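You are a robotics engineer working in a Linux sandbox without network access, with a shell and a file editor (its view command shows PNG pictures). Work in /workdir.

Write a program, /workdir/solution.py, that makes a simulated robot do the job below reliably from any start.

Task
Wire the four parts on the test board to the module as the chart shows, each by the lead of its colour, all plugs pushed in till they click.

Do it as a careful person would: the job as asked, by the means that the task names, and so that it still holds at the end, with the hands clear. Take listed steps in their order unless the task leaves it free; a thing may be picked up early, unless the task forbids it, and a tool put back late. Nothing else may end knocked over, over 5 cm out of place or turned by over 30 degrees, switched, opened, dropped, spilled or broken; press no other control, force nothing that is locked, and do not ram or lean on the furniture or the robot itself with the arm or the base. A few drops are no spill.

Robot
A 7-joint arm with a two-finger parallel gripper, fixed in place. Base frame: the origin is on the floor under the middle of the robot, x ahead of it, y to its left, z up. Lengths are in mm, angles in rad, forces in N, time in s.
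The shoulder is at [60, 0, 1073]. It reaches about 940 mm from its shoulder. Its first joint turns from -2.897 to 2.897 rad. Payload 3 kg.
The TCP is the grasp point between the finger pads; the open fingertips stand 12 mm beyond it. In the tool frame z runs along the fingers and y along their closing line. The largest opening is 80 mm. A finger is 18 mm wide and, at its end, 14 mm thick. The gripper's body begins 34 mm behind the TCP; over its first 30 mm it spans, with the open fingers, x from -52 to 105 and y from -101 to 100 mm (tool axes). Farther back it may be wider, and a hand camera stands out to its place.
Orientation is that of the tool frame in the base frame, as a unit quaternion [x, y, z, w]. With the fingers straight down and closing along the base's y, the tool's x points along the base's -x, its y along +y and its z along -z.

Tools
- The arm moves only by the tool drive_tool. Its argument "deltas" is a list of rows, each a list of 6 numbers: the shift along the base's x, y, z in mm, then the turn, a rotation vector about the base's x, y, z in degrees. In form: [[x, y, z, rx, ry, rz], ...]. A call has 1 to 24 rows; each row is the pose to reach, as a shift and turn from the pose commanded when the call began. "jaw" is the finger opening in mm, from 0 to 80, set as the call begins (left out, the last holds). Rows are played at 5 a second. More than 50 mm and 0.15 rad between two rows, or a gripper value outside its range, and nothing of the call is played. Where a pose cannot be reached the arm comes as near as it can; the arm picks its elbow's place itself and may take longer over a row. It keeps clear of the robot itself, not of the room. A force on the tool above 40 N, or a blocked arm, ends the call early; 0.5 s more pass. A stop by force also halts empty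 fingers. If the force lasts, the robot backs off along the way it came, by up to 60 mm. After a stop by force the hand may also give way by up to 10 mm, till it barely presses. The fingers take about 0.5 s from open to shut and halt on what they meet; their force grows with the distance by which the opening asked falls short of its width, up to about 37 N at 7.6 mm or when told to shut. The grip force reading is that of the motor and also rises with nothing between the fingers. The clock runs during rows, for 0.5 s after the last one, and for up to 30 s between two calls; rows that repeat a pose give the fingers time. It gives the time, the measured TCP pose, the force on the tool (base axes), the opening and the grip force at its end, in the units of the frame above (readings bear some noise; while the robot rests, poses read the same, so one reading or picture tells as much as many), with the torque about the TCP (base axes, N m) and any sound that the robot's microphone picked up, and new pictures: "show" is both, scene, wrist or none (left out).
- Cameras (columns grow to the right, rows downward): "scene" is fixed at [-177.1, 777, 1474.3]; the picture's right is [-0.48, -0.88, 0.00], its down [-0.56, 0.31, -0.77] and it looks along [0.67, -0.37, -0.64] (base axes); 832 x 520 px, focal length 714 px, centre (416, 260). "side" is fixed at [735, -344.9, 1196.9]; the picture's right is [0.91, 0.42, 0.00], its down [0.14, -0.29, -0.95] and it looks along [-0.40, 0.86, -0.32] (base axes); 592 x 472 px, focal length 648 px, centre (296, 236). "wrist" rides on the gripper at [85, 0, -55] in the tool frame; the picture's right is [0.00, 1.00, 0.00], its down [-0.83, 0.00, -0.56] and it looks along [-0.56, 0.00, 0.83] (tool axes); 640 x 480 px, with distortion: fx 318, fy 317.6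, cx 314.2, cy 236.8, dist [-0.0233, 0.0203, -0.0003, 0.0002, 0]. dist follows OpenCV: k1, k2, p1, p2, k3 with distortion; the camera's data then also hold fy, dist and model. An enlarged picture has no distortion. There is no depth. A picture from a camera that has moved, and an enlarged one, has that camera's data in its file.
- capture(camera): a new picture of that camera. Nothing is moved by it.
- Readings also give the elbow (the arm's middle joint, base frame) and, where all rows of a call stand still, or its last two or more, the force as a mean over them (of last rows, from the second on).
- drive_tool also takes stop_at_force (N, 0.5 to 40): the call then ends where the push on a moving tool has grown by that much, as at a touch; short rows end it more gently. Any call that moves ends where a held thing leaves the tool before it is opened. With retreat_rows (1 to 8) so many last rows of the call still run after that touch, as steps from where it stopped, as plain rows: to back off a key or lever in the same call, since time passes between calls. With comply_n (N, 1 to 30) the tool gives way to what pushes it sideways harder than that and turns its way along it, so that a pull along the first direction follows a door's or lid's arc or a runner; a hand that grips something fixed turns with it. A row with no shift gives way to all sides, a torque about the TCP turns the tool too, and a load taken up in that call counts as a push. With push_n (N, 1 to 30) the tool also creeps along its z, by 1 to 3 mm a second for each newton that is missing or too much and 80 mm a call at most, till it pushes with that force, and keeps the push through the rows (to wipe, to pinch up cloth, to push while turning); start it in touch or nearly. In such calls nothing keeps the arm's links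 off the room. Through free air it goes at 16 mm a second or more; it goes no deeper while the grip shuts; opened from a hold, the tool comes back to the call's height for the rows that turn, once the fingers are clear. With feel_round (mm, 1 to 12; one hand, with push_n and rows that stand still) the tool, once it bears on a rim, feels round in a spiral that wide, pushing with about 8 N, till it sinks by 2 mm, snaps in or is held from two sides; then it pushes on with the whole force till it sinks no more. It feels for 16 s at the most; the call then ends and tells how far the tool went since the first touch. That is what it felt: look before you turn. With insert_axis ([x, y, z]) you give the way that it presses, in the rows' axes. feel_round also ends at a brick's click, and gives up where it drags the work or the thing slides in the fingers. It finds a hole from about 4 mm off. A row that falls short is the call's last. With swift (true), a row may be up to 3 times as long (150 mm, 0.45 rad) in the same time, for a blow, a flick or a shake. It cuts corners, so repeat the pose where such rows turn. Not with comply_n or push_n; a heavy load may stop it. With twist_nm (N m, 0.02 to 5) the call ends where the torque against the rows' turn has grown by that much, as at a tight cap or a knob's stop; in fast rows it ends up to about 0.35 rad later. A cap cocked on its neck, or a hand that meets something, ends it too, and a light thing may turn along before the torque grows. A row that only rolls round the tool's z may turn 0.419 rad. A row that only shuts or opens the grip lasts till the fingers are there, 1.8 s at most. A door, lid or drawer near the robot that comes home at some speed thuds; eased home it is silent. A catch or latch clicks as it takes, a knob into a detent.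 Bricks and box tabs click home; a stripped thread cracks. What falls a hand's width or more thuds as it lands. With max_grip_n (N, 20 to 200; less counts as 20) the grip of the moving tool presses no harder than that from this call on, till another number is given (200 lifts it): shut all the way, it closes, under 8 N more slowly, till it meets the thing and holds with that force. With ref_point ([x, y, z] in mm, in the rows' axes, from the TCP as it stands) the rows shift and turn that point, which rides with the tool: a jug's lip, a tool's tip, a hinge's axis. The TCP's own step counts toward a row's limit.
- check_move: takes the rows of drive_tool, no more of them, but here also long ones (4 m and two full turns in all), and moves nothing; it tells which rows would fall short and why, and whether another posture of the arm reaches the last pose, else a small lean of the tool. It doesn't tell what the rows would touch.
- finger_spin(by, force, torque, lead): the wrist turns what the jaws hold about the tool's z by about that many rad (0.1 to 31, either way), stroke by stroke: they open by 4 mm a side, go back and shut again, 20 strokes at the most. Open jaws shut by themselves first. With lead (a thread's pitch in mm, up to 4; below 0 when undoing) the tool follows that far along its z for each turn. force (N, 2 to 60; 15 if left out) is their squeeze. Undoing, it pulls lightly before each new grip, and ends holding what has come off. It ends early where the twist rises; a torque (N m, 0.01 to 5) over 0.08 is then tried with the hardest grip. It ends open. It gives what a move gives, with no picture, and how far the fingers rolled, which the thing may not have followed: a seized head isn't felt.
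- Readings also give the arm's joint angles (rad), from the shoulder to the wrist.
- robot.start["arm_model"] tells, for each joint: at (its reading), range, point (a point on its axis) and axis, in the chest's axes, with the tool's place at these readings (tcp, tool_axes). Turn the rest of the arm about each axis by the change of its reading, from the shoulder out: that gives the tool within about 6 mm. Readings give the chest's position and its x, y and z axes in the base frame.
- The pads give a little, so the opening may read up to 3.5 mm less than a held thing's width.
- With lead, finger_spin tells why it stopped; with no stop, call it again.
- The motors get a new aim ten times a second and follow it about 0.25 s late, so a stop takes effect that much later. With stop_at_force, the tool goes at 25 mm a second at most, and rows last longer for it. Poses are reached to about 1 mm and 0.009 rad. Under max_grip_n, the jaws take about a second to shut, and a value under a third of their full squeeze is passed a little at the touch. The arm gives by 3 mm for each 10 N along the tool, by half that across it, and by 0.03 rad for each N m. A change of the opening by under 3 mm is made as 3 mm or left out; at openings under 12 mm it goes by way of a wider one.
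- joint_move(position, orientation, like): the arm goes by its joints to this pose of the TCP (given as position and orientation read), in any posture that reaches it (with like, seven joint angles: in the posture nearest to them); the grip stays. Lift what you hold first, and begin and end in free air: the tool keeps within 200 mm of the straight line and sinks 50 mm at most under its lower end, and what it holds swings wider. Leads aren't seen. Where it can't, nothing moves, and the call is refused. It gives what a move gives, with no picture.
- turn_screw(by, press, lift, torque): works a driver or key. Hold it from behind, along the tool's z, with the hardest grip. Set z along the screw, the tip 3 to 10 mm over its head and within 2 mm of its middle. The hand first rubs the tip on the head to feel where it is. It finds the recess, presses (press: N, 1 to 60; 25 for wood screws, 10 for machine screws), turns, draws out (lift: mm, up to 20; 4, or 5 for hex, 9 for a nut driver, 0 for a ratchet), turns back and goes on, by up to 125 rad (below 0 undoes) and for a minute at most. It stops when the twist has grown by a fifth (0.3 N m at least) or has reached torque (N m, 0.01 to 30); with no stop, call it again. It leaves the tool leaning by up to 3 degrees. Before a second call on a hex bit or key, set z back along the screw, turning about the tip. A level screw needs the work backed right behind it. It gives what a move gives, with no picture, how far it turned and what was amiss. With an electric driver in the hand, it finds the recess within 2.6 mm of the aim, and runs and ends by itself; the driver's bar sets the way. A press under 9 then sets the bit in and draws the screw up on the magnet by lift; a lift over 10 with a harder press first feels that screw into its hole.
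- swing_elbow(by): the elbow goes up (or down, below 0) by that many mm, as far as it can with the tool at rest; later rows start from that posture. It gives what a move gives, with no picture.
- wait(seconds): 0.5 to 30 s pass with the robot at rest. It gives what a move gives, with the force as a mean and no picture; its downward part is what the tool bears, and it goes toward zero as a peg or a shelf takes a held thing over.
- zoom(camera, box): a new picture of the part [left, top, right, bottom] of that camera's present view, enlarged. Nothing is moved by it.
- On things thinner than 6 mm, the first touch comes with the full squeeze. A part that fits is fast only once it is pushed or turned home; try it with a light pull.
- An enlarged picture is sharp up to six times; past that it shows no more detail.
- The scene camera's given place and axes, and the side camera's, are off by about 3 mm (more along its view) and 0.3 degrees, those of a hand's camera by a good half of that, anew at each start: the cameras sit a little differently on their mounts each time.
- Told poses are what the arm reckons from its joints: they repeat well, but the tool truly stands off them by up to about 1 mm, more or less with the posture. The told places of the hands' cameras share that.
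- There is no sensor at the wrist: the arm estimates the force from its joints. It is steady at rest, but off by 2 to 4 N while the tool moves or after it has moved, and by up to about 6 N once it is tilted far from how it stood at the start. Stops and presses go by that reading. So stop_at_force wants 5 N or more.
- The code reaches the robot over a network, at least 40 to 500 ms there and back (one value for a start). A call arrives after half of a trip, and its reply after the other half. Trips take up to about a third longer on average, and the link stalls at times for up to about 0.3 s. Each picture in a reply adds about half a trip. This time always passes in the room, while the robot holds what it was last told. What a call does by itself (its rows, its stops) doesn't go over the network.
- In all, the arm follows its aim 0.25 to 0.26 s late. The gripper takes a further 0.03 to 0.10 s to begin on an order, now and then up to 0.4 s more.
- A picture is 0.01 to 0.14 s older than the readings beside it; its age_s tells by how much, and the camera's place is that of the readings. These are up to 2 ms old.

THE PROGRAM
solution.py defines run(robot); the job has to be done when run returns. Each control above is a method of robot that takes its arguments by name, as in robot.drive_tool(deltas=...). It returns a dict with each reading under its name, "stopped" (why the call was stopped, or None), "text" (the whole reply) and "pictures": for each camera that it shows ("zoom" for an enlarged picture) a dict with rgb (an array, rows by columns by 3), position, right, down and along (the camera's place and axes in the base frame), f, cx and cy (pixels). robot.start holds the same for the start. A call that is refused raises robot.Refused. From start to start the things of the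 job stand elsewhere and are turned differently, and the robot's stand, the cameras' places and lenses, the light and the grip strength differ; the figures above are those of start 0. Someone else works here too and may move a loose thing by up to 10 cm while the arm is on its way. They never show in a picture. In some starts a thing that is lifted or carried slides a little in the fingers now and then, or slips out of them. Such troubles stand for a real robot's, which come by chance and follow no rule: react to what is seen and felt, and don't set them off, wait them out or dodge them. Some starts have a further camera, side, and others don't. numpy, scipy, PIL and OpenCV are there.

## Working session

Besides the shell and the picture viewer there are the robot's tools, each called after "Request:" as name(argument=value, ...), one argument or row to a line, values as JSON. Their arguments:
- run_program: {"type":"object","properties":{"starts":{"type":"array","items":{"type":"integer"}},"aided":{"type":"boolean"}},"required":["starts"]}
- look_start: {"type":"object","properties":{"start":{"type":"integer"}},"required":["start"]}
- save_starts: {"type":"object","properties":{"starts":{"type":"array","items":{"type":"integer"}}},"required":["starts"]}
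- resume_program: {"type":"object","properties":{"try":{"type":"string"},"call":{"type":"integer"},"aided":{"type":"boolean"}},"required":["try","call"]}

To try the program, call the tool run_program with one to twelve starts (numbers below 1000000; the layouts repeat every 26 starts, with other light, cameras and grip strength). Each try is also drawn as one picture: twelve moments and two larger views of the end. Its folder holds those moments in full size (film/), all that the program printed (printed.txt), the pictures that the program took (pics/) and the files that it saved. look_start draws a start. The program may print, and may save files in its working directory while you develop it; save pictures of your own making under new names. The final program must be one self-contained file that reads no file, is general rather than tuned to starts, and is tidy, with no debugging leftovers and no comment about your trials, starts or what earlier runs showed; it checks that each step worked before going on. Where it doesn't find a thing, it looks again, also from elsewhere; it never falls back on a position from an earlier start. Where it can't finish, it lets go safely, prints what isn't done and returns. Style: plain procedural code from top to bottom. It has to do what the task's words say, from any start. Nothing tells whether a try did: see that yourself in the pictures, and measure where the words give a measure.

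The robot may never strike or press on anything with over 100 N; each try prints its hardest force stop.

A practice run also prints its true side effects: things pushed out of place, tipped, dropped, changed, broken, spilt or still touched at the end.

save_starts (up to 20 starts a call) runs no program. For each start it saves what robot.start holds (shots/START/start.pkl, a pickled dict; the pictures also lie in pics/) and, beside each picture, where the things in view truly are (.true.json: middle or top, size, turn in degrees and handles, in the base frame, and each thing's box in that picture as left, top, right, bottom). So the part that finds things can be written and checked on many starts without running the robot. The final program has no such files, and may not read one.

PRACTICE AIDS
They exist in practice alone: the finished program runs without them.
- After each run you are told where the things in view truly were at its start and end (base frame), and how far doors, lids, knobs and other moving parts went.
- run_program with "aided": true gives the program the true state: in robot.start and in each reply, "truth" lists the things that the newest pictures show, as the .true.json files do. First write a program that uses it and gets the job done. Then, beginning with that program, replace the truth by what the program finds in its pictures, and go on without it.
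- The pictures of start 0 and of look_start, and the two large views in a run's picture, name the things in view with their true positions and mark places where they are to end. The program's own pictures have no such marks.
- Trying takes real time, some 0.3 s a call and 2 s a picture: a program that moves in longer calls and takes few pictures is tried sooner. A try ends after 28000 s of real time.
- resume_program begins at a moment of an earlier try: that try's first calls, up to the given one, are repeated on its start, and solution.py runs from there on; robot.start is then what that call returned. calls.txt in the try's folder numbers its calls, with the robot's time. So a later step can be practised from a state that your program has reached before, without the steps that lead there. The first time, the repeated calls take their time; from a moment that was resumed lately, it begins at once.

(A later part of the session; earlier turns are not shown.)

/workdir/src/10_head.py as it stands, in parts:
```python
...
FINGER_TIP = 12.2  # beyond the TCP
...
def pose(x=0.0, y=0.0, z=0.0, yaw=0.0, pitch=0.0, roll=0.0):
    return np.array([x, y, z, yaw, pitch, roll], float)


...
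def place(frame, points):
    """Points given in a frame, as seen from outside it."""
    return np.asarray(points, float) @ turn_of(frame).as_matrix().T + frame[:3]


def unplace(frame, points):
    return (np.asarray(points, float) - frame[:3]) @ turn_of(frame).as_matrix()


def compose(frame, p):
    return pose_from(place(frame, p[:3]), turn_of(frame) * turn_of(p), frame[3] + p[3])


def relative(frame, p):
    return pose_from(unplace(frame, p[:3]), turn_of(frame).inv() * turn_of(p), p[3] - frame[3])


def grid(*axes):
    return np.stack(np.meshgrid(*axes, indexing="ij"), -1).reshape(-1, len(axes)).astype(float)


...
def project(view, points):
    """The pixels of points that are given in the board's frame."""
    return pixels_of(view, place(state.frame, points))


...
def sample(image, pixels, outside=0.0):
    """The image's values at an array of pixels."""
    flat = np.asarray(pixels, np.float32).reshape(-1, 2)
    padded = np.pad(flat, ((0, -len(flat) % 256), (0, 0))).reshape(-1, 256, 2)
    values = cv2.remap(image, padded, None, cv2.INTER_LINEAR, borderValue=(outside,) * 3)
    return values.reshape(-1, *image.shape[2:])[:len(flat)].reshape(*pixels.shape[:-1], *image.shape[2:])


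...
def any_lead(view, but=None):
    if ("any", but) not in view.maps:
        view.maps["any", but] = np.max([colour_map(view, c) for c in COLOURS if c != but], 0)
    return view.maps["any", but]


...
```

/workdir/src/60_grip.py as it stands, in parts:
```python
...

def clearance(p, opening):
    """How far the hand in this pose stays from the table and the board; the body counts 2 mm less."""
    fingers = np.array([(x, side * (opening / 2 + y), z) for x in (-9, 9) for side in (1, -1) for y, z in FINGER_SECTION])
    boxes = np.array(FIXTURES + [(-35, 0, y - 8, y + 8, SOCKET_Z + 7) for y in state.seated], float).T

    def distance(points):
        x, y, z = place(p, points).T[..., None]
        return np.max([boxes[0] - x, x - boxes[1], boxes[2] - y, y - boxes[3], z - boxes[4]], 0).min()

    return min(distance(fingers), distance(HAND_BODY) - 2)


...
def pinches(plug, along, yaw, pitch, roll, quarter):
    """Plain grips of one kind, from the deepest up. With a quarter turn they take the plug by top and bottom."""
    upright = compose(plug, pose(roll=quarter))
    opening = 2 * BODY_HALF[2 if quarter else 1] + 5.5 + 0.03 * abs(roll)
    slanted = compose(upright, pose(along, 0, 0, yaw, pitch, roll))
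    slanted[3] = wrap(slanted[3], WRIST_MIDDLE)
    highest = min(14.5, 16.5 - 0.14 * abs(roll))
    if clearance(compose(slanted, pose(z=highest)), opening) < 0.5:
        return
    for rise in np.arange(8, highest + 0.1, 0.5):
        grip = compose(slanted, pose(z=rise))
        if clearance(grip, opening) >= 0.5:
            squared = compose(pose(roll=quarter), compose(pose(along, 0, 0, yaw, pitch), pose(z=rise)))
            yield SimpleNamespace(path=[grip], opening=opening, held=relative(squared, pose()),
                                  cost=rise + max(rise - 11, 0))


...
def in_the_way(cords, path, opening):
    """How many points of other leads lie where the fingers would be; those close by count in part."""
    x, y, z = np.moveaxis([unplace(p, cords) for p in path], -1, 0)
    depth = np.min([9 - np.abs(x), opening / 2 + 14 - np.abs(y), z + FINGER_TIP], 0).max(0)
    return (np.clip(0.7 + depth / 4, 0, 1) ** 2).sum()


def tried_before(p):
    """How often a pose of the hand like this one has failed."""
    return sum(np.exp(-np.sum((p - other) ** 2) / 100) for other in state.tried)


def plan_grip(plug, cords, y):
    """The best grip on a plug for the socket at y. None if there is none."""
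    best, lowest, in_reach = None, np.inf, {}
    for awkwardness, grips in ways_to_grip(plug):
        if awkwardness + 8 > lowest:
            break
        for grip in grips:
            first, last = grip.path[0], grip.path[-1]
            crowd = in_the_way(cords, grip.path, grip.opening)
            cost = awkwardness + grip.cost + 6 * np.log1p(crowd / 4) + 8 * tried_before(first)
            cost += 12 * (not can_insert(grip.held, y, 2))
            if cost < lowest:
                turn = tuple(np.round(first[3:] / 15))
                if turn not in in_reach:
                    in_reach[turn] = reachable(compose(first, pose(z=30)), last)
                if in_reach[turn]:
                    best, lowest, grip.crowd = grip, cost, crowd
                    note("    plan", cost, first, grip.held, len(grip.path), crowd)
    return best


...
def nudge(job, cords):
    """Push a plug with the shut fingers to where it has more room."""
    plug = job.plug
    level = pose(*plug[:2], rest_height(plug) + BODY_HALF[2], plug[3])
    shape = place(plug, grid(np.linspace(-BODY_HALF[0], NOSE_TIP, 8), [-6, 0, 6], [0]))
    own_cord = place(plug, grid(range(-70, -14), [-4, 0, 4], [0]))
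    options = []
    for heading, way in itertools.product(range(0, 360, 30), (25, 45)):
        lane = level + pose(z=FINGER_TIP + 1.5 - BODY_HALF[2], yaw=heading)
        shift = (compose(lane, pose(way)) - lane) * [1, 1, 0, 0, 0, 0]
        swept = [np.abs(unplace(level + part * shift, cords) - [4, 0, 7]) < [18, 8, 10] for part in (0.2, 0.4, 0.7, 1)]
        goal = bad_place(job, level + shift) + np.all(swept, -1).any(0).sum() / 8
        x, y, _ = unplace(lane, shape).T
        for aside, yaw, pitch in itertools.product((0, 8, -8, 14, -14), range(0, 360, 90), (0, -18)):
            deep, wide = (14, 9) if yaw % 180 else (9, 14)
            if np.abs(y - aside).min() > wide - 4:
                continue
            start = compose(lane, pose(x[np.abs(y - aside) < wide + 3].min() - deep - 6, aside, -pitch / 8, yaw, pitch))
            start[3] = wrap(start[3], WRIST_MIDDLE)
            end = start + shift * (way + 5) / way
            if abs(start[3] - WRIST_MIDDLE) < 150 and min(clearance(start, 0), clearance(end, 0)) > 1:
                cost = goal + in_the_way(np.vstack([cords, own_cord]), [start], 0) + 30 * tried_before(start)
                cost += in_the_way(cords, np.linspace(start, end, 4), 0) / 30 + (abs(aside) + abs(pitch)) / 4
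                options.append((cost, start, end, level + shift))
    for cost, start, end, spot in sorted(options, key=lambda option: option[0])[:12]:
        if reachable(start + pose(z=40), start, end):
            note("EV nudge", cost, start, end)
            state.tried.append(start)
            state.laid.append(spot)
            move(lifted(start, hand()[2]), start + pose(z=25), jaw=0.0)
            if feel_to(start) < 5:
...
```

View /workdir/view/m.png

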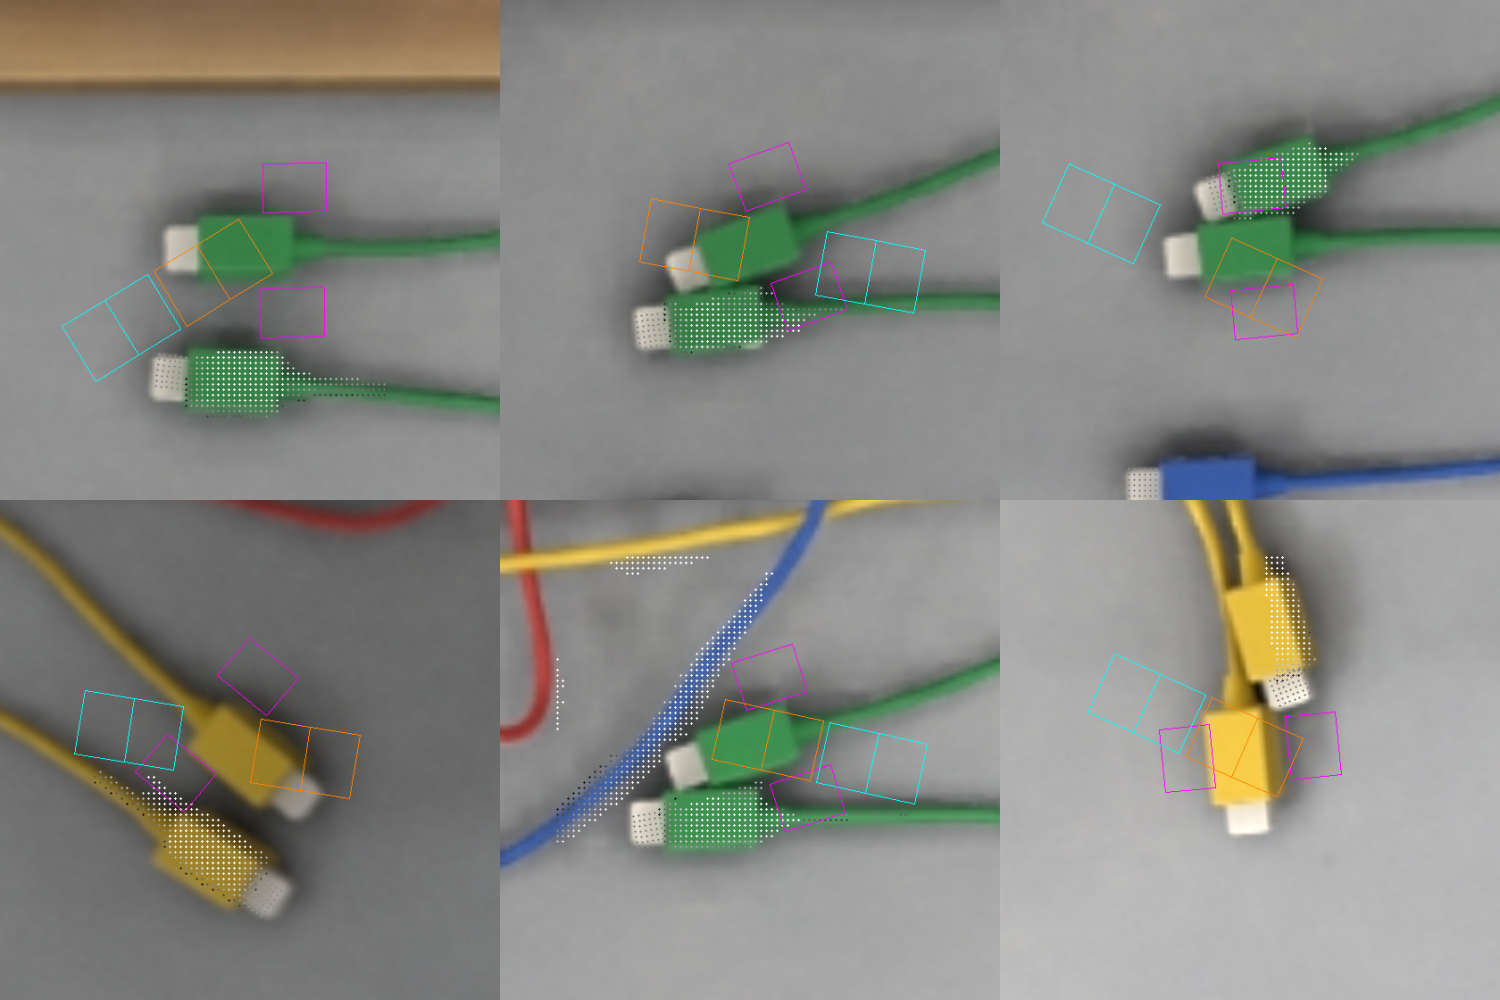

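```bash
cd /workdir && python3 - <<'EOF'
def sub(f,a,b,n=1):
    s=open(f).read();assert s.count(a)>=1,(f,a);open(f,'w').write(s.replace(a,b,n))
M,G,I,N='src/20_motion.py','src/60_grip.py','src/70_insert.py','src/80_main.py'
sub(G,'''        if clearance(grip, opening) >= 0.5:
            squared = compose(pose(roll=quarter), compose(pose(along, 0, 0, yaw, pitch), pose(z=rise)))
            yield SimpleNamespace(path=[grip], opening=opening, held=relative(squared, pose()),
                                  cost=rise + max(rise - 11, 0))
''','''        squared = compose(pose(along, 0, 0, yaw, pitch), pose(z=rise))
        x, _, z = unplace(squared, PLUG_SIDE).T
        area = ((np.abs(x) < 9) * np.clip(z + FINGER_TIP + 0.5, 0, 1)).sum()
        if area > 45 and clearance(grip, opening) >= 0.5:
            held = relative(compose(pose(roll=quarter), squared), pose())
            yield SimpleNamespace(path=[grip], opening=opening, held=held, cost=1600 / area)
''')
sub(G,'''

def clearance(''','''PLUG_SIDE = grid(np.arange(-12.5, 13), [0], np.arange(-6.5, 7))  # a point for each square millimetre


def clearance(''')
sub(G,"    own_cord = place(plug, grid(range(-70, -14), [-4, 0, 4], [0]))\n","    tips = grid(range(-10, 11), range(-15, 16), [2 - FINGER_TIP])\n")
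sub(G,'''                cost = goal + in_the_way(np.vstack([cords, own_cord]), [start], 0) + 30 * tried_before(start)
                cost +=''','''                beneath = sample(any_lead(job.overview), project(job.overview, place(start, tips))).sum()
                cost = goal + beneath + in_the_way(cords, [start], 0) + 30 * tried_before(start)
                cost +=''')
sub(G,"if awkwardness + 8 > lowest:","if awkwardness + 7.5 > lowest:")
EOF
python3 dev/t14.py 21_8:28:30:32 21_8:81:83:85 21_8:92:94:96 21_2:97:99:101 21_8:188:190:192 21_8:16:18:20 21_22:16:18:20 21_5:16:18:20 21_18:16:18:20 | sed 's/  */ /g; s/np.float64//; s/array//g'
```

```text
21_8:28:30:32 [-85.6 -39. 7.1 91.3 0.2 -0.8] 4203 grip (([-87.9, -42. , 17.3, 91.3, 0.2, -12.8]), ([ 3. , 0. , -10.5, 0. , 0. , 0. ]), (37.61942023393472))
 0 55.2 EV nudge 15.87 [-102.1 -69. 13.7 -28.7 0. 0. ] [-87.6 -42.7 13.7 -28.7 0. 0. ] times 0.4 1.7 0.4
21_8:81:83:85 [-117.4 -43.6 6.9 109.4 0.8 0.1] 3898 grip (([-115. , -50.5, 14.9, 109.4, -9.2, 0.1]), ([ 5.9, 0. , -9. , 0. , 10. , 0. ]), (349.5563322874461))
 0 147.6 EV nudge 16.76 [-123.8 -1.3 13.7 19.4 0. 0. ] [-113.8 -29.6 13.7 19.4 0. 0. ] times 0.4 7.3 0.5
21_8:92:94:96 [-136.8 -35.8 7. 95.6 -0.4 -0.9] 3885 grip (([-136.5, -40.2, 14.8, 95.8, -10.4, -0.9]), ([ 3. , 0. , -8.5, 0. , 10. , 0. ]), (1244.1025084132682))
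 0 174.7 EV nudge 8.68 [-126.7 5.8 13.7 -24.4 0. 0. ] [-147.4 -39.7 13.7 -24.4 0. 0. ] times 0.4 8.6 0.7
21_2:97:99:101 [-185.9 176.3 7.2 -129.2 0.5 0.3] 4419 grip (([-180. , 178. , 19.6, -129.3, -9.5, -15.7]), ([ 3. , 0. , -13.5, 0. , 10. , 0. ]), (38.63500225770023))
 0 144.7 EV nudge 7.48 [-222.4 153.9 13.7 110.8 0. 0. ] [-194.3 164.5 13.7 110.8 0. 0. ] times 0.4 8.3 0.7
21_8:188:190:192 [-117. -43.4 6.8 107.5 0.8 -0.1] 4588 grip (([-113.9, -53.2, 14.8, 107.5, -9.2, -0.1]), ([ 8.9, 0. , -9.6, 0. , 10. , 0. ]), (182.17508415371998))
 0 351.8 EV nudge 96.91 [-124.4 -76.8 15.9 -12.5 -18. -0. ] [-117.9 -47.6 15.9 -12.5 -18. -0. ] times 0.4 7.2 0.7
21_8:16:18:20 [-73.4 -38.3 7.7 86. 2.5 -1.4] 3788 grip (([-76.9, -42.6, 19.3, 86.2, -7.5, -15.4]), ([ 3. , 0. , -12.5, 0. , 10. , 0. ]), (0.0))
 0 34.4 EV nudge 17.94 [-70.5 3.6 13.7 -4. 0. 0. ] [-72.6 -26.3 13.7 -4. 0. 0. ] times 0.4 0.4 0.4
21_22:16:18:20 [-65.6 59.6 7.2 -93.9 0.5 0.6] 4005 grip (([-69.5, 62.8, 19.5, -93.9, 0.5, 18.6]), ([ 3., 0., -13., 0., 0., 0.]), (0.0))
 0 29.8 EV nudge 115.01 [-86.6 61. 13.7 -3.9 0. 0. ] [-56.6 59. 13.7 -3.9 0. 0. ] times 0.4 0.5 0.3
21_5:16:18:20 [-74.8 -72.6 7. 84.4 0.2 -0.1] 3782 grip (([-77.8, -77.3, 18.6, 84.4, -9.8, -12.1]), ([ 3. , 0. , -12.5, 0. , 10. , 0. ]), (0.0))
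 0 31.8 EV nudge 17.81 [-92.2 -34.3 13.7 24.4 0. 0. ] [-79.8 -61.6 13.7 24.4 0. 0. ] times 0.3 0.4 0.3
21_18:16:18:20 [-72.4 -84.4 7.4 83.4 1.8 -0.4] 3745 grip (([-75.5, -88.7, 19.1, 83.5, -8.2, -12.4]), ([ 3. , 0. , -12.5, 0. , 10. , 0. ]), (0.0))
 0 31.0 EV nudge 18.57 [-67.6 -42.7 13.7 -6.6 0. 0. ] [-71. -72.5 13.7 -6.6 0. 0. ] times 0.4 0.5 0.3
```

View /workdir/view/m.png

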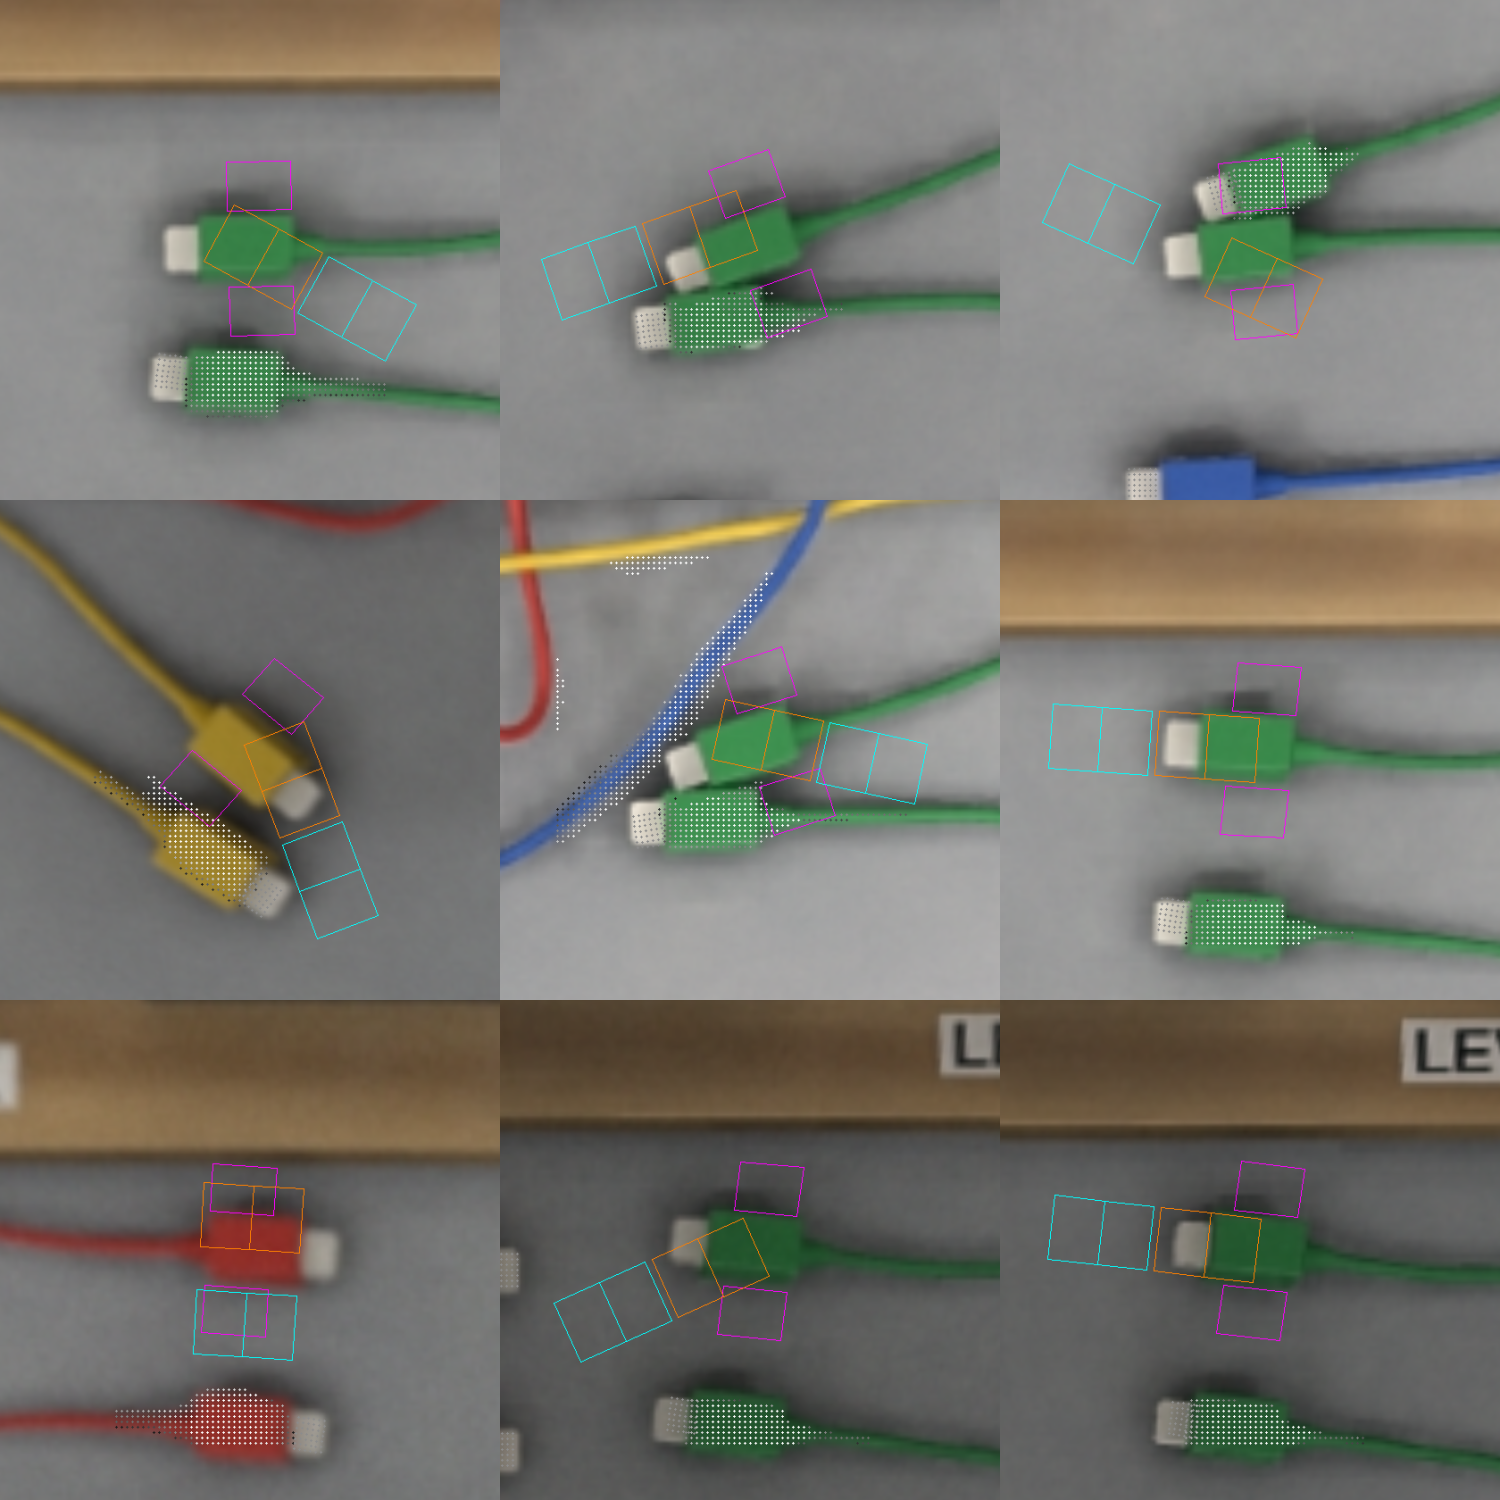

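```bash
cd /workdir && wc -l src/* && cat src/10_head.py src/20_motion.py src/30_board.py src/40_chart.py
```

```text
  191 src/10_head.py
  174 src/20_motion.py
  170 src/30_board.py
   79 src/40_chart.py
  270 src/50_plugs.py
  242 src/60_grip.py
   76 src/70_insert.py
  131 src/80_main.py
   29 src/99_dev.py
 1362 total
"""Wire the four parts on the test board to the module, as the chart shows.

The program locates the board and its sockets and reads the chart. Then, plug by
plug, it looks, grips, measures how the plug sits in the fingers, and pushes it
home till it clicks. At the end it inspects every socket.

Poses are [x, y, z, yaw, pitch, roll] in mm and degrees. Once the board is found
they are given in its frame: x into the sockets, y to the left along them, z up
from the table top. The x of the hand and of a plug is the way the nose points.
"""
import itertools
from collections import Counter
from types import SimpleNamespace

import cv2
import numpy as np
from scipy.optimize import least_squares
from scipy.spatial.transform import Rotation

HUES = {"red": (0, 15), "green": (132, 38), "blue": (222, 24), "yellow": (52, 11.5)}  # middle, spread
COLOURS = tuple(HUES)

# The board: sockets of the module (A to D) and of the parts, along y.
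PORT_Y = (63.0, 21.0, -21.0, -63.0)
PART_Y = (255.0, 155.0, -155.0, -255.0)
SOCKET_Z = 42.0
SOCKET_HALF = (6.12, 3.49)
BOARD_FRONT, BOARD_HALF, BOARD_TOP = -42.0, 300.0, 15.0
MODULE_TOP = 69.0
BENCH_HEIGHT = 740.0  # where the search for the board begins

# A plug, from the middle of its body.
BODY_HALF = np.array([13.0, 8.0, 7.0])
NOSE_TIP = 22.0

# The hand.
FLIP = Rotation.from_quat([0, 1, 0, 0])  # from the hand's axes to the tool's
WRIST_MIDDLE = 45.0  # the middle of the yaws that the wrist reaches
PAD_CORNER = (-9.0, 9.45, -9.4)  # the rear, outer, lower corner of a black pad; y from its face
FINGER_TIP = 12.2  # beyond the TCP
TRAVEL_HEIGHT, CARRY_HEIGHT = 105.0, 75.0

state = SimpleNamespace()


class Trouble(Exception):
    """A step did not work."""


# ---------------------------------------------------------------- geometry

def pose(x=0.0, y=0.0, z=0.0, yaw=0.0, pitch=0.0, roll=0.0):
    return np.array([x, y, z, yaw, pitch, roll], float)


def turn_of(p):
    return Rotation.from_euler("ZYX", p[3:], degrees=True)


def wrap(angle, middle=0.0):
    return (angle - middle + 180.0) % 360.0 - 180.0 + middle


def pose_from(position, turn, near_yaw):
    angles = turn.as_euler("ZYX", degrees=True)
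    return pose(*position, wrap(angles[0], near_yaw), *angles[1:])


def place(frame, points):
    """Points given in a frame, as seen from outside it."""
    return np.asarray(points, float) @ turn_of(frame).as_matrix().T + frame[:3]


def unplace(frame, points):
    return (np.asarray(points, float) - frame[:3]) @ turn_of(frame).as_matrix()


def compose(frame, p):
    return pose_from(place(frame, p[:3]), turn_of(frame) * turn_of(p), frame[3] + p[3])


def relative(frame, p):
    return pose_from(unplace(frame, p[:3]), turn_of(frame).inv() * turn_of(p), p[3] - frame[3])


def grid(*axes):
    return np.stack(np.meshgrid(*axes, indexing="ij"), -1).reshape(-1, len(axes)).astype(float)


def place_level(frames, points):
    """Points placed in each of many level frames [x, y, z, yaw]."""
    yaw = np.radians(frames[:, 3:4])
    x, y, z = points.T
    return frames[:, None, :3] + np.stack([np.cos(yaw) * x - np.sin(yaw) * y,
                                           np.sin(yaw) * x + np.cos(yaw) * y,
                                           z + 0 * yaw], -1)


def unit(v):
    return v / np.linalg.norm(v, axis=-1, keepdims=True)


# ---------------------------------------------------------------- cameras

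def make_view(picture, gains=(1.0, 1.0, 1.0)):
    u, _, vt = np.linalg.svd(np.array([picture[k] for k in ("right", "down", "along")], float))
    return SimpleNamespace(
        image=np.asarray(picture["rgb"], np.float32) * np.float32(gains),
        axes=u @ vt, eye=np.array(picture["position"], float),
        focal=np.array([picture["f"], picture.get("fy", picture["f"])], float),
        centre=np.array([picture["cx"], picture["cy"]], float) - 0.5,
        dist=np.array(picture.get("dist", np.zeros(5)), float), maps={})


def eye_of(view):
    return unplace(state.frame, view.eye)


def pixels_of(view, points):
    q = (points - view.eye) @ view.axes.T
    xy = q[..., :2] / np.maximum(q[..., 2:], 1.0)
    r2 = np.minimum((xy ** 2).sum(-1, keepdims=True), 2.5)
    return view.centre + view.focal * xy * (1 + view.dist[0] * r2 + view.dist[1] * r2 ** 2)


def project(view, points):
    """The pixels of points that are given in the board's frame."""
    return pixels_of(view, place(state.frame, points))


def in_picture(view, pixels, margin=2):
    size = np.array(view.image.shape[1::-1])
    return ((pixels >= margin) & (pixels < size - margin)).all(-1)


def sample(image, pixels, outside=0.0):
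    """The image's values at an array of pixels."""
    flat = np.asarray(pixels, np.float32).reshape(-1, 2)
    padded = np.pad(flat, ((0, -len(flat) % 256), (0, 0))).reshape(-1, 256, 2)
    values = cv2.remap(image, padded, None, cv2.INTER_LINEAR, borderValue=(outside,) * 3)
    return values.reshape(-1, *image.shape[2:])[:len(flat)].reshape(*pixels.shape[:-1], *image.shape[2:])


def plane_points(xs, ys, zs):
    """A grid of points in which one of the three is a single number, laid out as an image."""
    axes = [np.atleast_1d(a) for a in (xs, ys, zs)]
    return grid(*axes).reshape(*(len(a) for a in axes if len(a) > 1), 3)


def brightness(view):
    if "bright" not in view.maps:
        view.maps["bright"] = view.image.mean(2)
    return view.maps["bright"]


def colour_strength(image, colour):
    """How much of a lead's colour each pixel holds, in grey levels."""
    r, g, b = np.moveaxis(image, -1, 0)
    return {"red": r - (g + b) / 2, "green": g - (r + b) / 2,
            "blue": b - (r + g) / 2, "yellow": (r + g) / 2 - b}[colour]


def colour_map(view, colour):
    """From 0 to 1: whether a pixel shows a lead of this colour."""
    if colour not in view.maps:
        hsv = cv2.cvtColor(cv2.GaussianBlur(view.image, (0, 0), 0.7) + 3, cv2.COLOR_RGB2HSV)
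        for name, (hue, spread) in HUES.items():
            in_hue = 0.5 + (spread - np.abs(wrap(hsv[..., 0] - hue))) / 5
            in_saturation = 0.5 + (hsv[..., 1] - 0.33) / 0.14
            view.maps[name] = np.clip(np.minimum(in_hue, in_saturation), 0, 1)
    return view.maps[colour]


def any_lead(view, but=None):
    if ("any", but) not in view.maps:
        view.maps["any", but] = np.max([colour_map(view, c) for c in COLOURS if c != but], 0)
    return view.maps["any", but]


def disc(size):
    return cv2.getStructuringElement(cv2.MORPH_ELLIPSE, (size, size))


def peak_at(profile):
    """Where a profile is highest, between its samples."""
    i = int(np.clip(np.argmax(profile), 1, len(profile) - 2))
    a, b, c = profile[i - 1:i + 2]
    return i + (np.clip((a - c) / (2 * (a - 2 * b + c)), -1, 1) if a + c < 2 * b else 0.0)



# ---------------------------------------------------------------- moving and looking

def in_board(p):
    """A pose of the hand, from the base's frame into the board's."""
    p = relative(state.frame, p)
    p[3] = wrap(p[3], WRIST_MIDDLE)
    return p


def hand_in_base():
    return pose_from(state.reply["position"], Rotation.from_quat(state.reply["orientation"]) * FLIP.inv(), 0.0)


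def hand():
    """The pose of the hand as last read."""
    return in_board(hand_in_base())


def force():
    """The force on the hand, in the board's axes."""
    return turn_of(state.frame).inv().apply(state.reply["wrist_force"])


def gap():
    return state.reply["finger_gap"]


def rows_through(path):
    """Poses as rows of drive_tool, which count from the pose last commanded."""
    rows = []
    for p in (compose(state.frame, p) for p in path):
        turn = (turn_of(p) * turn_of(state.aim).inv()).as_rotvec(degrees=True)
        rows.append([float(v) for v in (*(p[:3] - state.aim[:3]), *turn)])
    return rows


def fell_short():
    return any(key.startswith("out of reach") for key in state.reply)


def play(path, **options):
    """One call of drive_tool; False if it was ended early."""
    state.reply = state.robot.drive_tool(deltas=rows_through(path), **options)
    state.clicked |= any(sound in str(state.reply.get("heard")) for sound in ("snap", "click"))
    miss = hand() - path[-1]
    free = np.linalg.norm(force()) < 5
    ended = state.reply["stopped"] or fell_short()
    if ended or np.abs(miss).max() > (2.5 if free else 12):
        state.aim = hand_in_base()
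    else:
        state.aim = compose(state.frame, path[-1] + 0.25 * miss * free)
    note("   play", len(path), options, "->", hand(), "F", force(), "gap", gap(), str(state.reply["stopped"])[:70], state.reply.get("heard"), "SHORT" * fell_short())
    return not ended


def drive(*targets, step=40.0, **options):
    """Move the hand through these poses; False if it was stopped."""
    path = [in_board(state.aim)]
    for target in targets:
        change = target - path[-1]
        count = int(max(np.linalg.norm(change[:3]) / step, np.linalg.norm(change[3:]) / 7.5)) + 1
        path += list(np.linspace(path[-1], target, count + 1)[1:])
    path = path[1:] + path[-1:]
    for last_try in (False, True):
        if all(play(path[i:i + 21], **options) for i in range(0, len(path), 21)):
            return True
        if last_try or not fell_short():
            return False
        state.reply = state.robot.swing_elbow(by=200)
        state.aim = hand_in_base()
        note("ELBOW", state.reply["joint angles"], state.reply["elbow"])
        path = path[np.argmin(np.linalg.norm((path - hand()) * [1, 1, 1, 5, 5, 5], axis=1)):]


def move(*targets, **options):
    """Move the hand through free air."""
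    if not drive(*targets, **options):
        raise Trouble("the hand met something on its way")


def feel_to(target):
    """Go to a pose, or only till something is touched. Gives the way that is left, in mm."""
    rest = force()
    if not drive(target, step=4, stop_at_force=9):
        # The force reading is rough in motion: go on in small steps and judge each at rest.
        for _ in range(20):
            way = target - hand()
            if np.linalg.norm(way[:3]) < 2 or np.linalg.norm(force() - rest) > 5:
                break
            drive(in_board(state.aim) + way * 2 / np.linalg.norm(way[:3]))
        drive(hand())
    return np.linalg.norm((target - hand())[:3])


def set_jaw(opening):
    play([in_board(state.aim)] * 3, jaw=float(opening))


def lifted(p, z):
    return pose(*p[:2], max(p[2], z), *p[3:])


def travel(target, **options):
    """Go to a pose over everything that stands on the board."""
    here = hand()
    way = [lifted(here, TRAVEL_HEIGHT)] if here[2] < TRAVEL_HEIGHT - 10 else []
    way += [lifted(target, TRAVEL_HEIGHT)] if target[2] < TRAVEL_HEIGHT - 10 else []
    move(*way, target, **options)


def return_to(spot):
    """Go to a spot high over the table, in the posture that the arm first had there."""
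    travel(spot, jaw=80.0)
    joints = np.array(state.reply["joint angles"])
    posture = state.postures.setdefault(tuple(spot), joints)
    if np.abs(joints - posture).max() > 0.4:
        state.reply = state.robot.joint_move(position=state.reply["position"], orientation=state.reply["orientation"],
                                             like=posture.tolist())
        state.aim = hand_in_base()
        note("POSTURE", joints, "->", state.reply["joint angles"], hand())


def reachable(*targets):
    way = np.linspace(hand(), targets[0], 4)[1:-1]
    reply = state.robot.check_move(deltas=rows_through([*way, *targets]))
    note("   check", {k: v for k, v in reply.items() if k not in ("text", "pictures", "truth")})
    return not reply.get("would fall short")


def mount_camera(picture):
    """Note how the hand camera is said to sit on the hand."""
    state.lens, here = make_view(picture), hand_in_base()
    state.lens.eye, state.lens.axes = unplace(here, state.lens.eye), turn_of(here).inv().apply(state.lens.axes)


def hand_view(picture):
    """A view of the hand camera, with the pose that the hand had in it."""
    view = make_view(picture, state.gains)
    turn = Rotation.from_matrix(view.axes.T @ state.lens.axes)
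    view.hand = pose_from(view.eye - turn.apply(state.lens.eye), turn, 0.0)
    view.eye += turn.apply(state.camera_shift)
    return view


def look(point=None, width=320):
    """A picture from the hand camera: the whole, or enlarged to so many pixels round a point."""
    if point is None:
        return hand_view(state.robot.capture(camera="wrist")["pictures"]["wrist"])
    size = np.array(state.lens.image.shape[1::-1])
    half = size * width / size[0] / 2
    middle = np.clip(pixels_of(state.lens, unplace(hand(), point)), half, size - half)
    box = [int(v) for v in (*(middle - half), *(middle + half))]
    return hand_view(state.robot.zoom(camera="wrist", box=box)["pictures"]["zoom"])


def calibrate_camera(views, opening):
    """Find from the open finger pads by how much the hand camera sits off its told place."""
    span = np.arange(-5, 5, 0.05)
    back, tip, half = PAD_CORNER[0], PAD_CORNER[2], opening / 2 + PAD_CORNER[1]

    def edge(patches, sign):
        profile = sum(np.log(sample(brightness(v), pixels_of(state.lens, points)) + 10).mean(1)
                      for v in views for points in patches)
        return span[0] + 0.05 * peak_at(sign * np.convolve(np.gradient(profile), np.hanning(19), "same"))

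    left, right = (edge([plane_points(back, side * (half + span), np.linspace(-5, 3, 16))], 1) for side in (1, -1))
    low = edge([plane_points(back, side * (half - np.linspace(4, 7, 12)), tip + span).swapaxes(0, 1)
                for side in (1, -1)], -1)
    seen = np.array([back, (left - right) / 2, tip + low])
    scale = 1 + (left + right) / 2 / half
    state.camera_shift = [back, 0, tip] - state.lens.eye - (seen - state.lens.eye) / scale
    note("camera shift", state.camera_shift, left, right, low)


# ---------------------------------------------------------------- the board

# Poses of the hand from which it sees the table before the board, and the chart behind it.
LOOKOUTS = [pose(-120, 0, 300, pitch=20), pose(-90, 200, 260, pitch=15), pose(-90, -200, 260, pitch=15),
            pose(-220, 0, 300, pitch=20), pose(-70, 0, 200, pitch=15)]
CHART_SPOTS = [pose(-120, 0, 380, pitch=-30), pose(-80, 80, 330, pitch=-38), pose(-80, -80, 330, pitch=-38),
               pose(-180, 0, 420, pitch=-30)]


def board_match(view, frames):
    """How well the board fits the picture in each level frame: wood, dark module, pale parts."""
    parts = np.array(PART_Y)
    groups = [
        np.vstack([grid([-36, -6], np.linspace(-290, 290, 16), [BOARD_TOP]),
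                   grid([-21], [-205, -100, -60, -20, 20, 60, 100, 205], [BOARD_TOP])]),
        np.vstack([grid([-56], np.linspace(-290, 290, 12), [0]), grid([-30, 10], [-320, 320], [0]),
                   grid([-22], np.r_[parts - 15, parts + 15], [BOARD_TOP])]),
        np.vstack([grid([0], [-78, -42, 0, 42, 78], [25, 55]), grid([25], [-78, -42, 0, 42, 78], [69])]),
        np.vstack([grid([12], parts, [58]), grid([-22], parts, [BOARD_TOP])])]
    if "wood" not in view.maps:
        logs = np.log(cv2.GaussianBlur(view.image, (0, 0), 1.2) + 6)
        r, g, b = np.moveaxis(logs, -1, 0)
        view.maps["wood"] = np.clip(np.min([(r - b) / 0.5, (r - g) / 0.15, (g - b) / 0.25], 0), 0, 1)
        view.maps["log"] = logs.mean(2)
    wood, plain, dark, pale = (project(view, place_level(frames, g)) for g in groups)
    woody = [sample(view.maps["wood"], p).mean(1) for p in (wood, plain, dark)]
    light = [sample(view.maps["log"], p, float(view.maps["log"].mean())).mean(1) for p in (dark, pale)]
    return np.clip(woody[0] - woody[1] - woody[2] / 2, 0, 1) * np.clip(light[1] - light[0], 0, 1.2)


def refine_board(view, frame):
    for step in (8.0, 4.0, 2.0):
        span = np.arange(-3, 4) * step
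        frames = frame + grid(span, span, [0], span / 5)
        scores = board_match(view, frames)
        frame = frames[np.argmax(scores)]
    return frame, scores.max()


def search_board(view):
    """The best place for the board within reach, with its sockets towards the robot."""
    spots = grid(np.arange(-600, 950, 14), np.arange(-950, 950, 14), [BENCH_HEIGHT])
    reach = np.hypot(spots[:, 0], spots[:, 1])
    spots = spots[(reach > 350) & (reach < 1000) & in_picture(view, project(view, spots))]
    if not len(spots):
        return None, 0.0
    bearing = np.degrees(np.arctan2(spots[:, 1], spots[:, 0]))
    best, best_score = None, -1.0
    for skew in range(-48, 49, 3):
        frames = np.c_[spots, bearing + skew]
        scores = board_match(view, frames)
        if scores.max() > best_score:
            best, best_score = frames[np.argmax(scores)], scores.max()
    return refine_board(view, best)


def socket_map(view, y, reach):
    """For shifts (y, z) of a socket, the contrast at the weakest side of its dark opening."""
    step = 0.2
    half_y, half_z = (round(h / step) for h in SOCKET_HALF)
    n = round(reach / step)
    ys, zs = (np.arange(-n - h - 4, n + h + 5) * step for h in (half_y, half_z))
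    face = np.log(sample(brightness(view), project(view, plane_points(0, y + ys, SOCKET_Z + zs))) + 8)
    upright, level = cv2.blur(face, (2 * half_z - 5, 2)), cv2.blur(face, (2, 2 * half_y - 5))

    def shifted(image, dy, dz):
        return image[half_y + 4 + dy:, half_z + 4 + dz:][:2 * n + 1, :2 * n + 1]

    sides = [shifted(upright, s * (half_y + 1), 0) - shifted(upright, s * (half_y - 4), 0) for s in (1, -1)]
    sides += [shifted(level, 0, s * (half_z + 1)) - shifted(level, 0, s * (half_z - 4)) for s in (1, -1)]
    return np.min(sides, 0), np.arange(-n, n + 1) * step


def socket_middle(view, y, z):
    """The middle of a socket's opening on the plane x = 0, from its four edges."""
    across = np.arange(-0.9, 0.91, 0.05)
    middle = np.array([0.0, y, z])
    for axis, other in ((1, 2), (2, 1)):
        edges = []
        for side in (1, -1):
            points = np.tile(middle, (len(across), 15, 1))
            points[..., axis] += side * (SOCKET_HALF[axis - 1] + across[:, None])
            points[..., other] += np.linspace(-0.7, 0.7, 15) * SOCKET_HALF[other - 1]
            profile = sample(brightness(view), project(view, points)).mean(1)
            slope = np.convolve(np.gradient(profile), np.hanning(7), "same")
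            edges.append(across[0] + 0.05 * peak_at(slope))
        middle[axis] += (edges[0] - edges[1]) / 2
    return middle


def see_sockets(view, ys, reach):
    """Where the picture shows these sockets, on the plane x = 0. None if one is missing."""
    maps = [socket_map(view, y, reach) for y in ys]
    shifts = maps[0][1]
    together = sum(cv2.dilate(np.clip(m, 0, 0.5), disc(41)) + 0.1 * m for m, _ in maps)
    i, j = np.unravel_index(np.argmax(together), together.shape)
    near = np.hypot(*np.meshgrid(shifts - shifts[i], shifts - shifts[j], indexing="ij")) < 8
    found = []
    for y, (contrast, _) in zip(ys, maps):
        i, j = np.unravel_index(np.argmax(np.where(near, contrast, -1)), contrast.shape)
        if contrast[i, j] < 0.08:
            return None
        found.append(socket_middle(view, y + shifts[i], SOCKET_Z + shifts[j]))
    return found


def fit_board(sightings):
    """The level frame that puts the sockets where they were seen, and the worst miss."""
    def misses(change):
        frame = pose(*change)
        out = [change / 300]
        for view, y, pixel in sightings:
            point = place(frame, [0, y, SOCKET_Z])
            out.append((project(view, point) - pixel) * np.linalg.norm(point - eye_of(view)) / view.focal)
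        return np.concatenate(out)

    fit = least_squares(misses, np.zeros(4))
    return compose(state.frame, pose(*fit.x)), np.abs(fit.fun).max()


def board_pictures():
    """Pictures that may show the board: the fixed cameras', then the hand camera's from all round."""
    for name, picture in state.robot.start["pictures"].items():
        if name != "wrist":
            yield make_view(picture)
    for bearing in (45, 0, 90, -45):
        state.frame = pose(yaw=bearing)
        move(pose(420, 0, BENCH_HEIGHT + 420), jaw=80.0)
        state.frame = pose()
        yield look()


def measure_sockets():
    """Look closely at all sockets and set the board's frame by them; False if they don't fit."""
    sightings = []
    for (x, z), ys in itertools.product(((-15, 0), (0, 25), (-25, 10)), (PORT_Y, PART_Y[:2], PART_Y[2:])):
        if any(y in ys for _, y, _ in sightings):
            continue
        travel(pose(x, np.mean(ys), TRAVEL_HEIGHT + z), jaw=80.0)
        view = look([-10, np.mean(ys), 35], 400)
        seen = see_sockets(view, ys, 28)
        if seen is not None:
            new = [(view, y, project(view, point)) for y, point in zip(ys, seen)]
            frame, miss = fit_board(sightings + new)
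            note("sockets", frame, miss)
            if miss < 1.5:
                state.frame, sightings = frame, sightings + new
    return len(sightings) >= 6


def find_board():
    """Find the board, and on the way tune the hand camera's place and colours."""
    first = hand_view(state.robot.start["pictures"]["wrist"])
    views = [first] if gap() > 79 else []
    for picture in board_pictures():
        state.frame = pose()
        frame, score = search_board(picture)
        note("board", frame, score)
        if score < 0.3:
            continue
        state.frame, state.gains = pose(*frame), np.ones(3)
        for spot in (CHART_SPOTS[0], LOOKOUTS[0]):
            travel(spot, jaw=80.0)
            views.append(look())
        calibrate_camera(views, gap())
        table = np.median(sample(views[-1].image, project(views[-1], grid(range(-250, -60, 10), range(-250, 250, 10), [0]))), 0)
        state.gains = table.mean() / table
        if measure_sockets():
            return
    raise Trouble("the test board was not found")
# ---------------------------------------------------------------- the chart

def bars_in(view, colour):
    """The ends, left and right, of the longest straight strokes of a colour."""
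    own = cv2.morphologyEx(np.uint8(colour_map(view, colour) > 0.4), cv2.MORPH_CLOSE, np.ones((1, 9)))
    _, labels, stats, _ = cv2.connectedComponentsWithStats(own)
    left = project(view, [200, 10, 100]) - project(view, [200, 0, 100])
    bars = []
    for k in 1 + np.flatnonzero(stats[1:, cv2.CC_STAT_WIDTH] > 40):
        pixels = np.argwhere(labels == k)[:, ::-1]
        middle = pixels.mean(0)
        axes = np.linalg.eigh(np.cov(pixels.T))[1].T
        across, along = axes @ (pixels - middle).T
        if np.ptp(across) < 0.2 * np.ptp(along):
            ends = middle + np.outer([along.min() - 0.5, along.max() + 0.5], axes[1])
            bars.append(ends[np.argsort(-ends @ left)])
    return sorted(bars, key=lambda ends: -np.linalg.norm(ends[1] - ends[0]))[:3]


def chart_rows(view):
    """The colours from the top row down, and the map from (way along a bar, row) to pixels."""
    layout = grid(range(4), [0, 1])[:, ::-1].copy()
    down = project(view, [200, 0, 90]) - project(view, [200, 0, 100])
    for bars in itertools.product(*(bars_in(view, colour) for colour in COLOURS)):
        order = np.argsort([ends.mean(0) @ down for ends in bars])
        ends = np.vstack([bars[i] for i in order])
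        mapping = cv2.findHomography(layout, ends)[0]
        if mapping is not None and np.abs(cv2.perspectiveTransform(layout[None], mapping)[0] - ends).max() < 3:
            return [COLOURS[i] for i in order], mapping
    return None, None


def likeness(writing, patch):
    """How well a piece of writing is found in a larger patch, at about its size."""
    return max(cv2.matchTemplate(patch, cv2.resize(writing, None, fx=fx, fy=fy), cv2.TM_CCOEFF_NORMED).max()
               for fx, fy in grid(np.arange(0.8, 1.21, 0.025), np.arange(0.8, 1.21, 0.1)))


def pair_up(writings, patches):
    """For each writing, the patch that shows the same. None if that is not clear."""
    scores = np.array([[likeness(writing, patch) for patch in patches] for writing in writings])
    partners, ranked = scores.argmax(1), np.sort(scores, 1)
    note("likeness", np.round(ranked[:, -1] * 100), np.round(ranked[:, -2] * 100), partners)
    clear = len(set(partners)) == len(writings) and (ranked[:, -1] > np.maximum(ranked[:, -2] + 0.06, 0.6)).all()
    return partners if clear else None


def chart_wiring(chart, board):
    """For each colour the y of its two sockets, by matching the chart's letters and words to the board's."""
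    colours, mapping = chart_rows(chart)
    if colours is None:
        return None

    def on_chart(row, start, end, size):
        patch = grid(row + np.linspace(-0.27, 0.27, size[0]), np.linspace(start, end, size[1]))[:, ::-1]
        return sample(brightness(chart), cv2.perspectiveTransform(patch.reshape(*size, 2).copy(), mapping))

    def on_board(x, y, z, half_width):
        points = plane_points(x - np.arange(-17, 17, 0.5), y - np.arange(-half_width, half_width, 0.5), z)
        return sample(brightness(board), project(board, points))

    ports = pair_up([on_chart(row, -0.21, -0.03, (30, 34)) for row in range(4)],
                    [on_board(17, y, MODULE_TOP, 20) for y in PORT_Y])
    parts = pair_up([on_chart(row, 1.05, 1.57, (30, 112)) for row in range(4)],
                    [on_board(-21, y, BOARD_TOP, 42) for y in PART_Y])
    if ports is None or parts is None:
        return None
    return {colour: (PORT_Y[i], PART_Y[j]) for colour, i, j in zip(colours, ports, parts)}


def read_chart():
    for spot in CHART_SPOTS:
        travel(spot, jaw=80.0)
        chart = look()
        travel(LOOKOUTS[0])
        wiring = chart_wiring(chart, look())
        if wiring:
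            return wiring
    raise Trouble("the chart could not be read")
```

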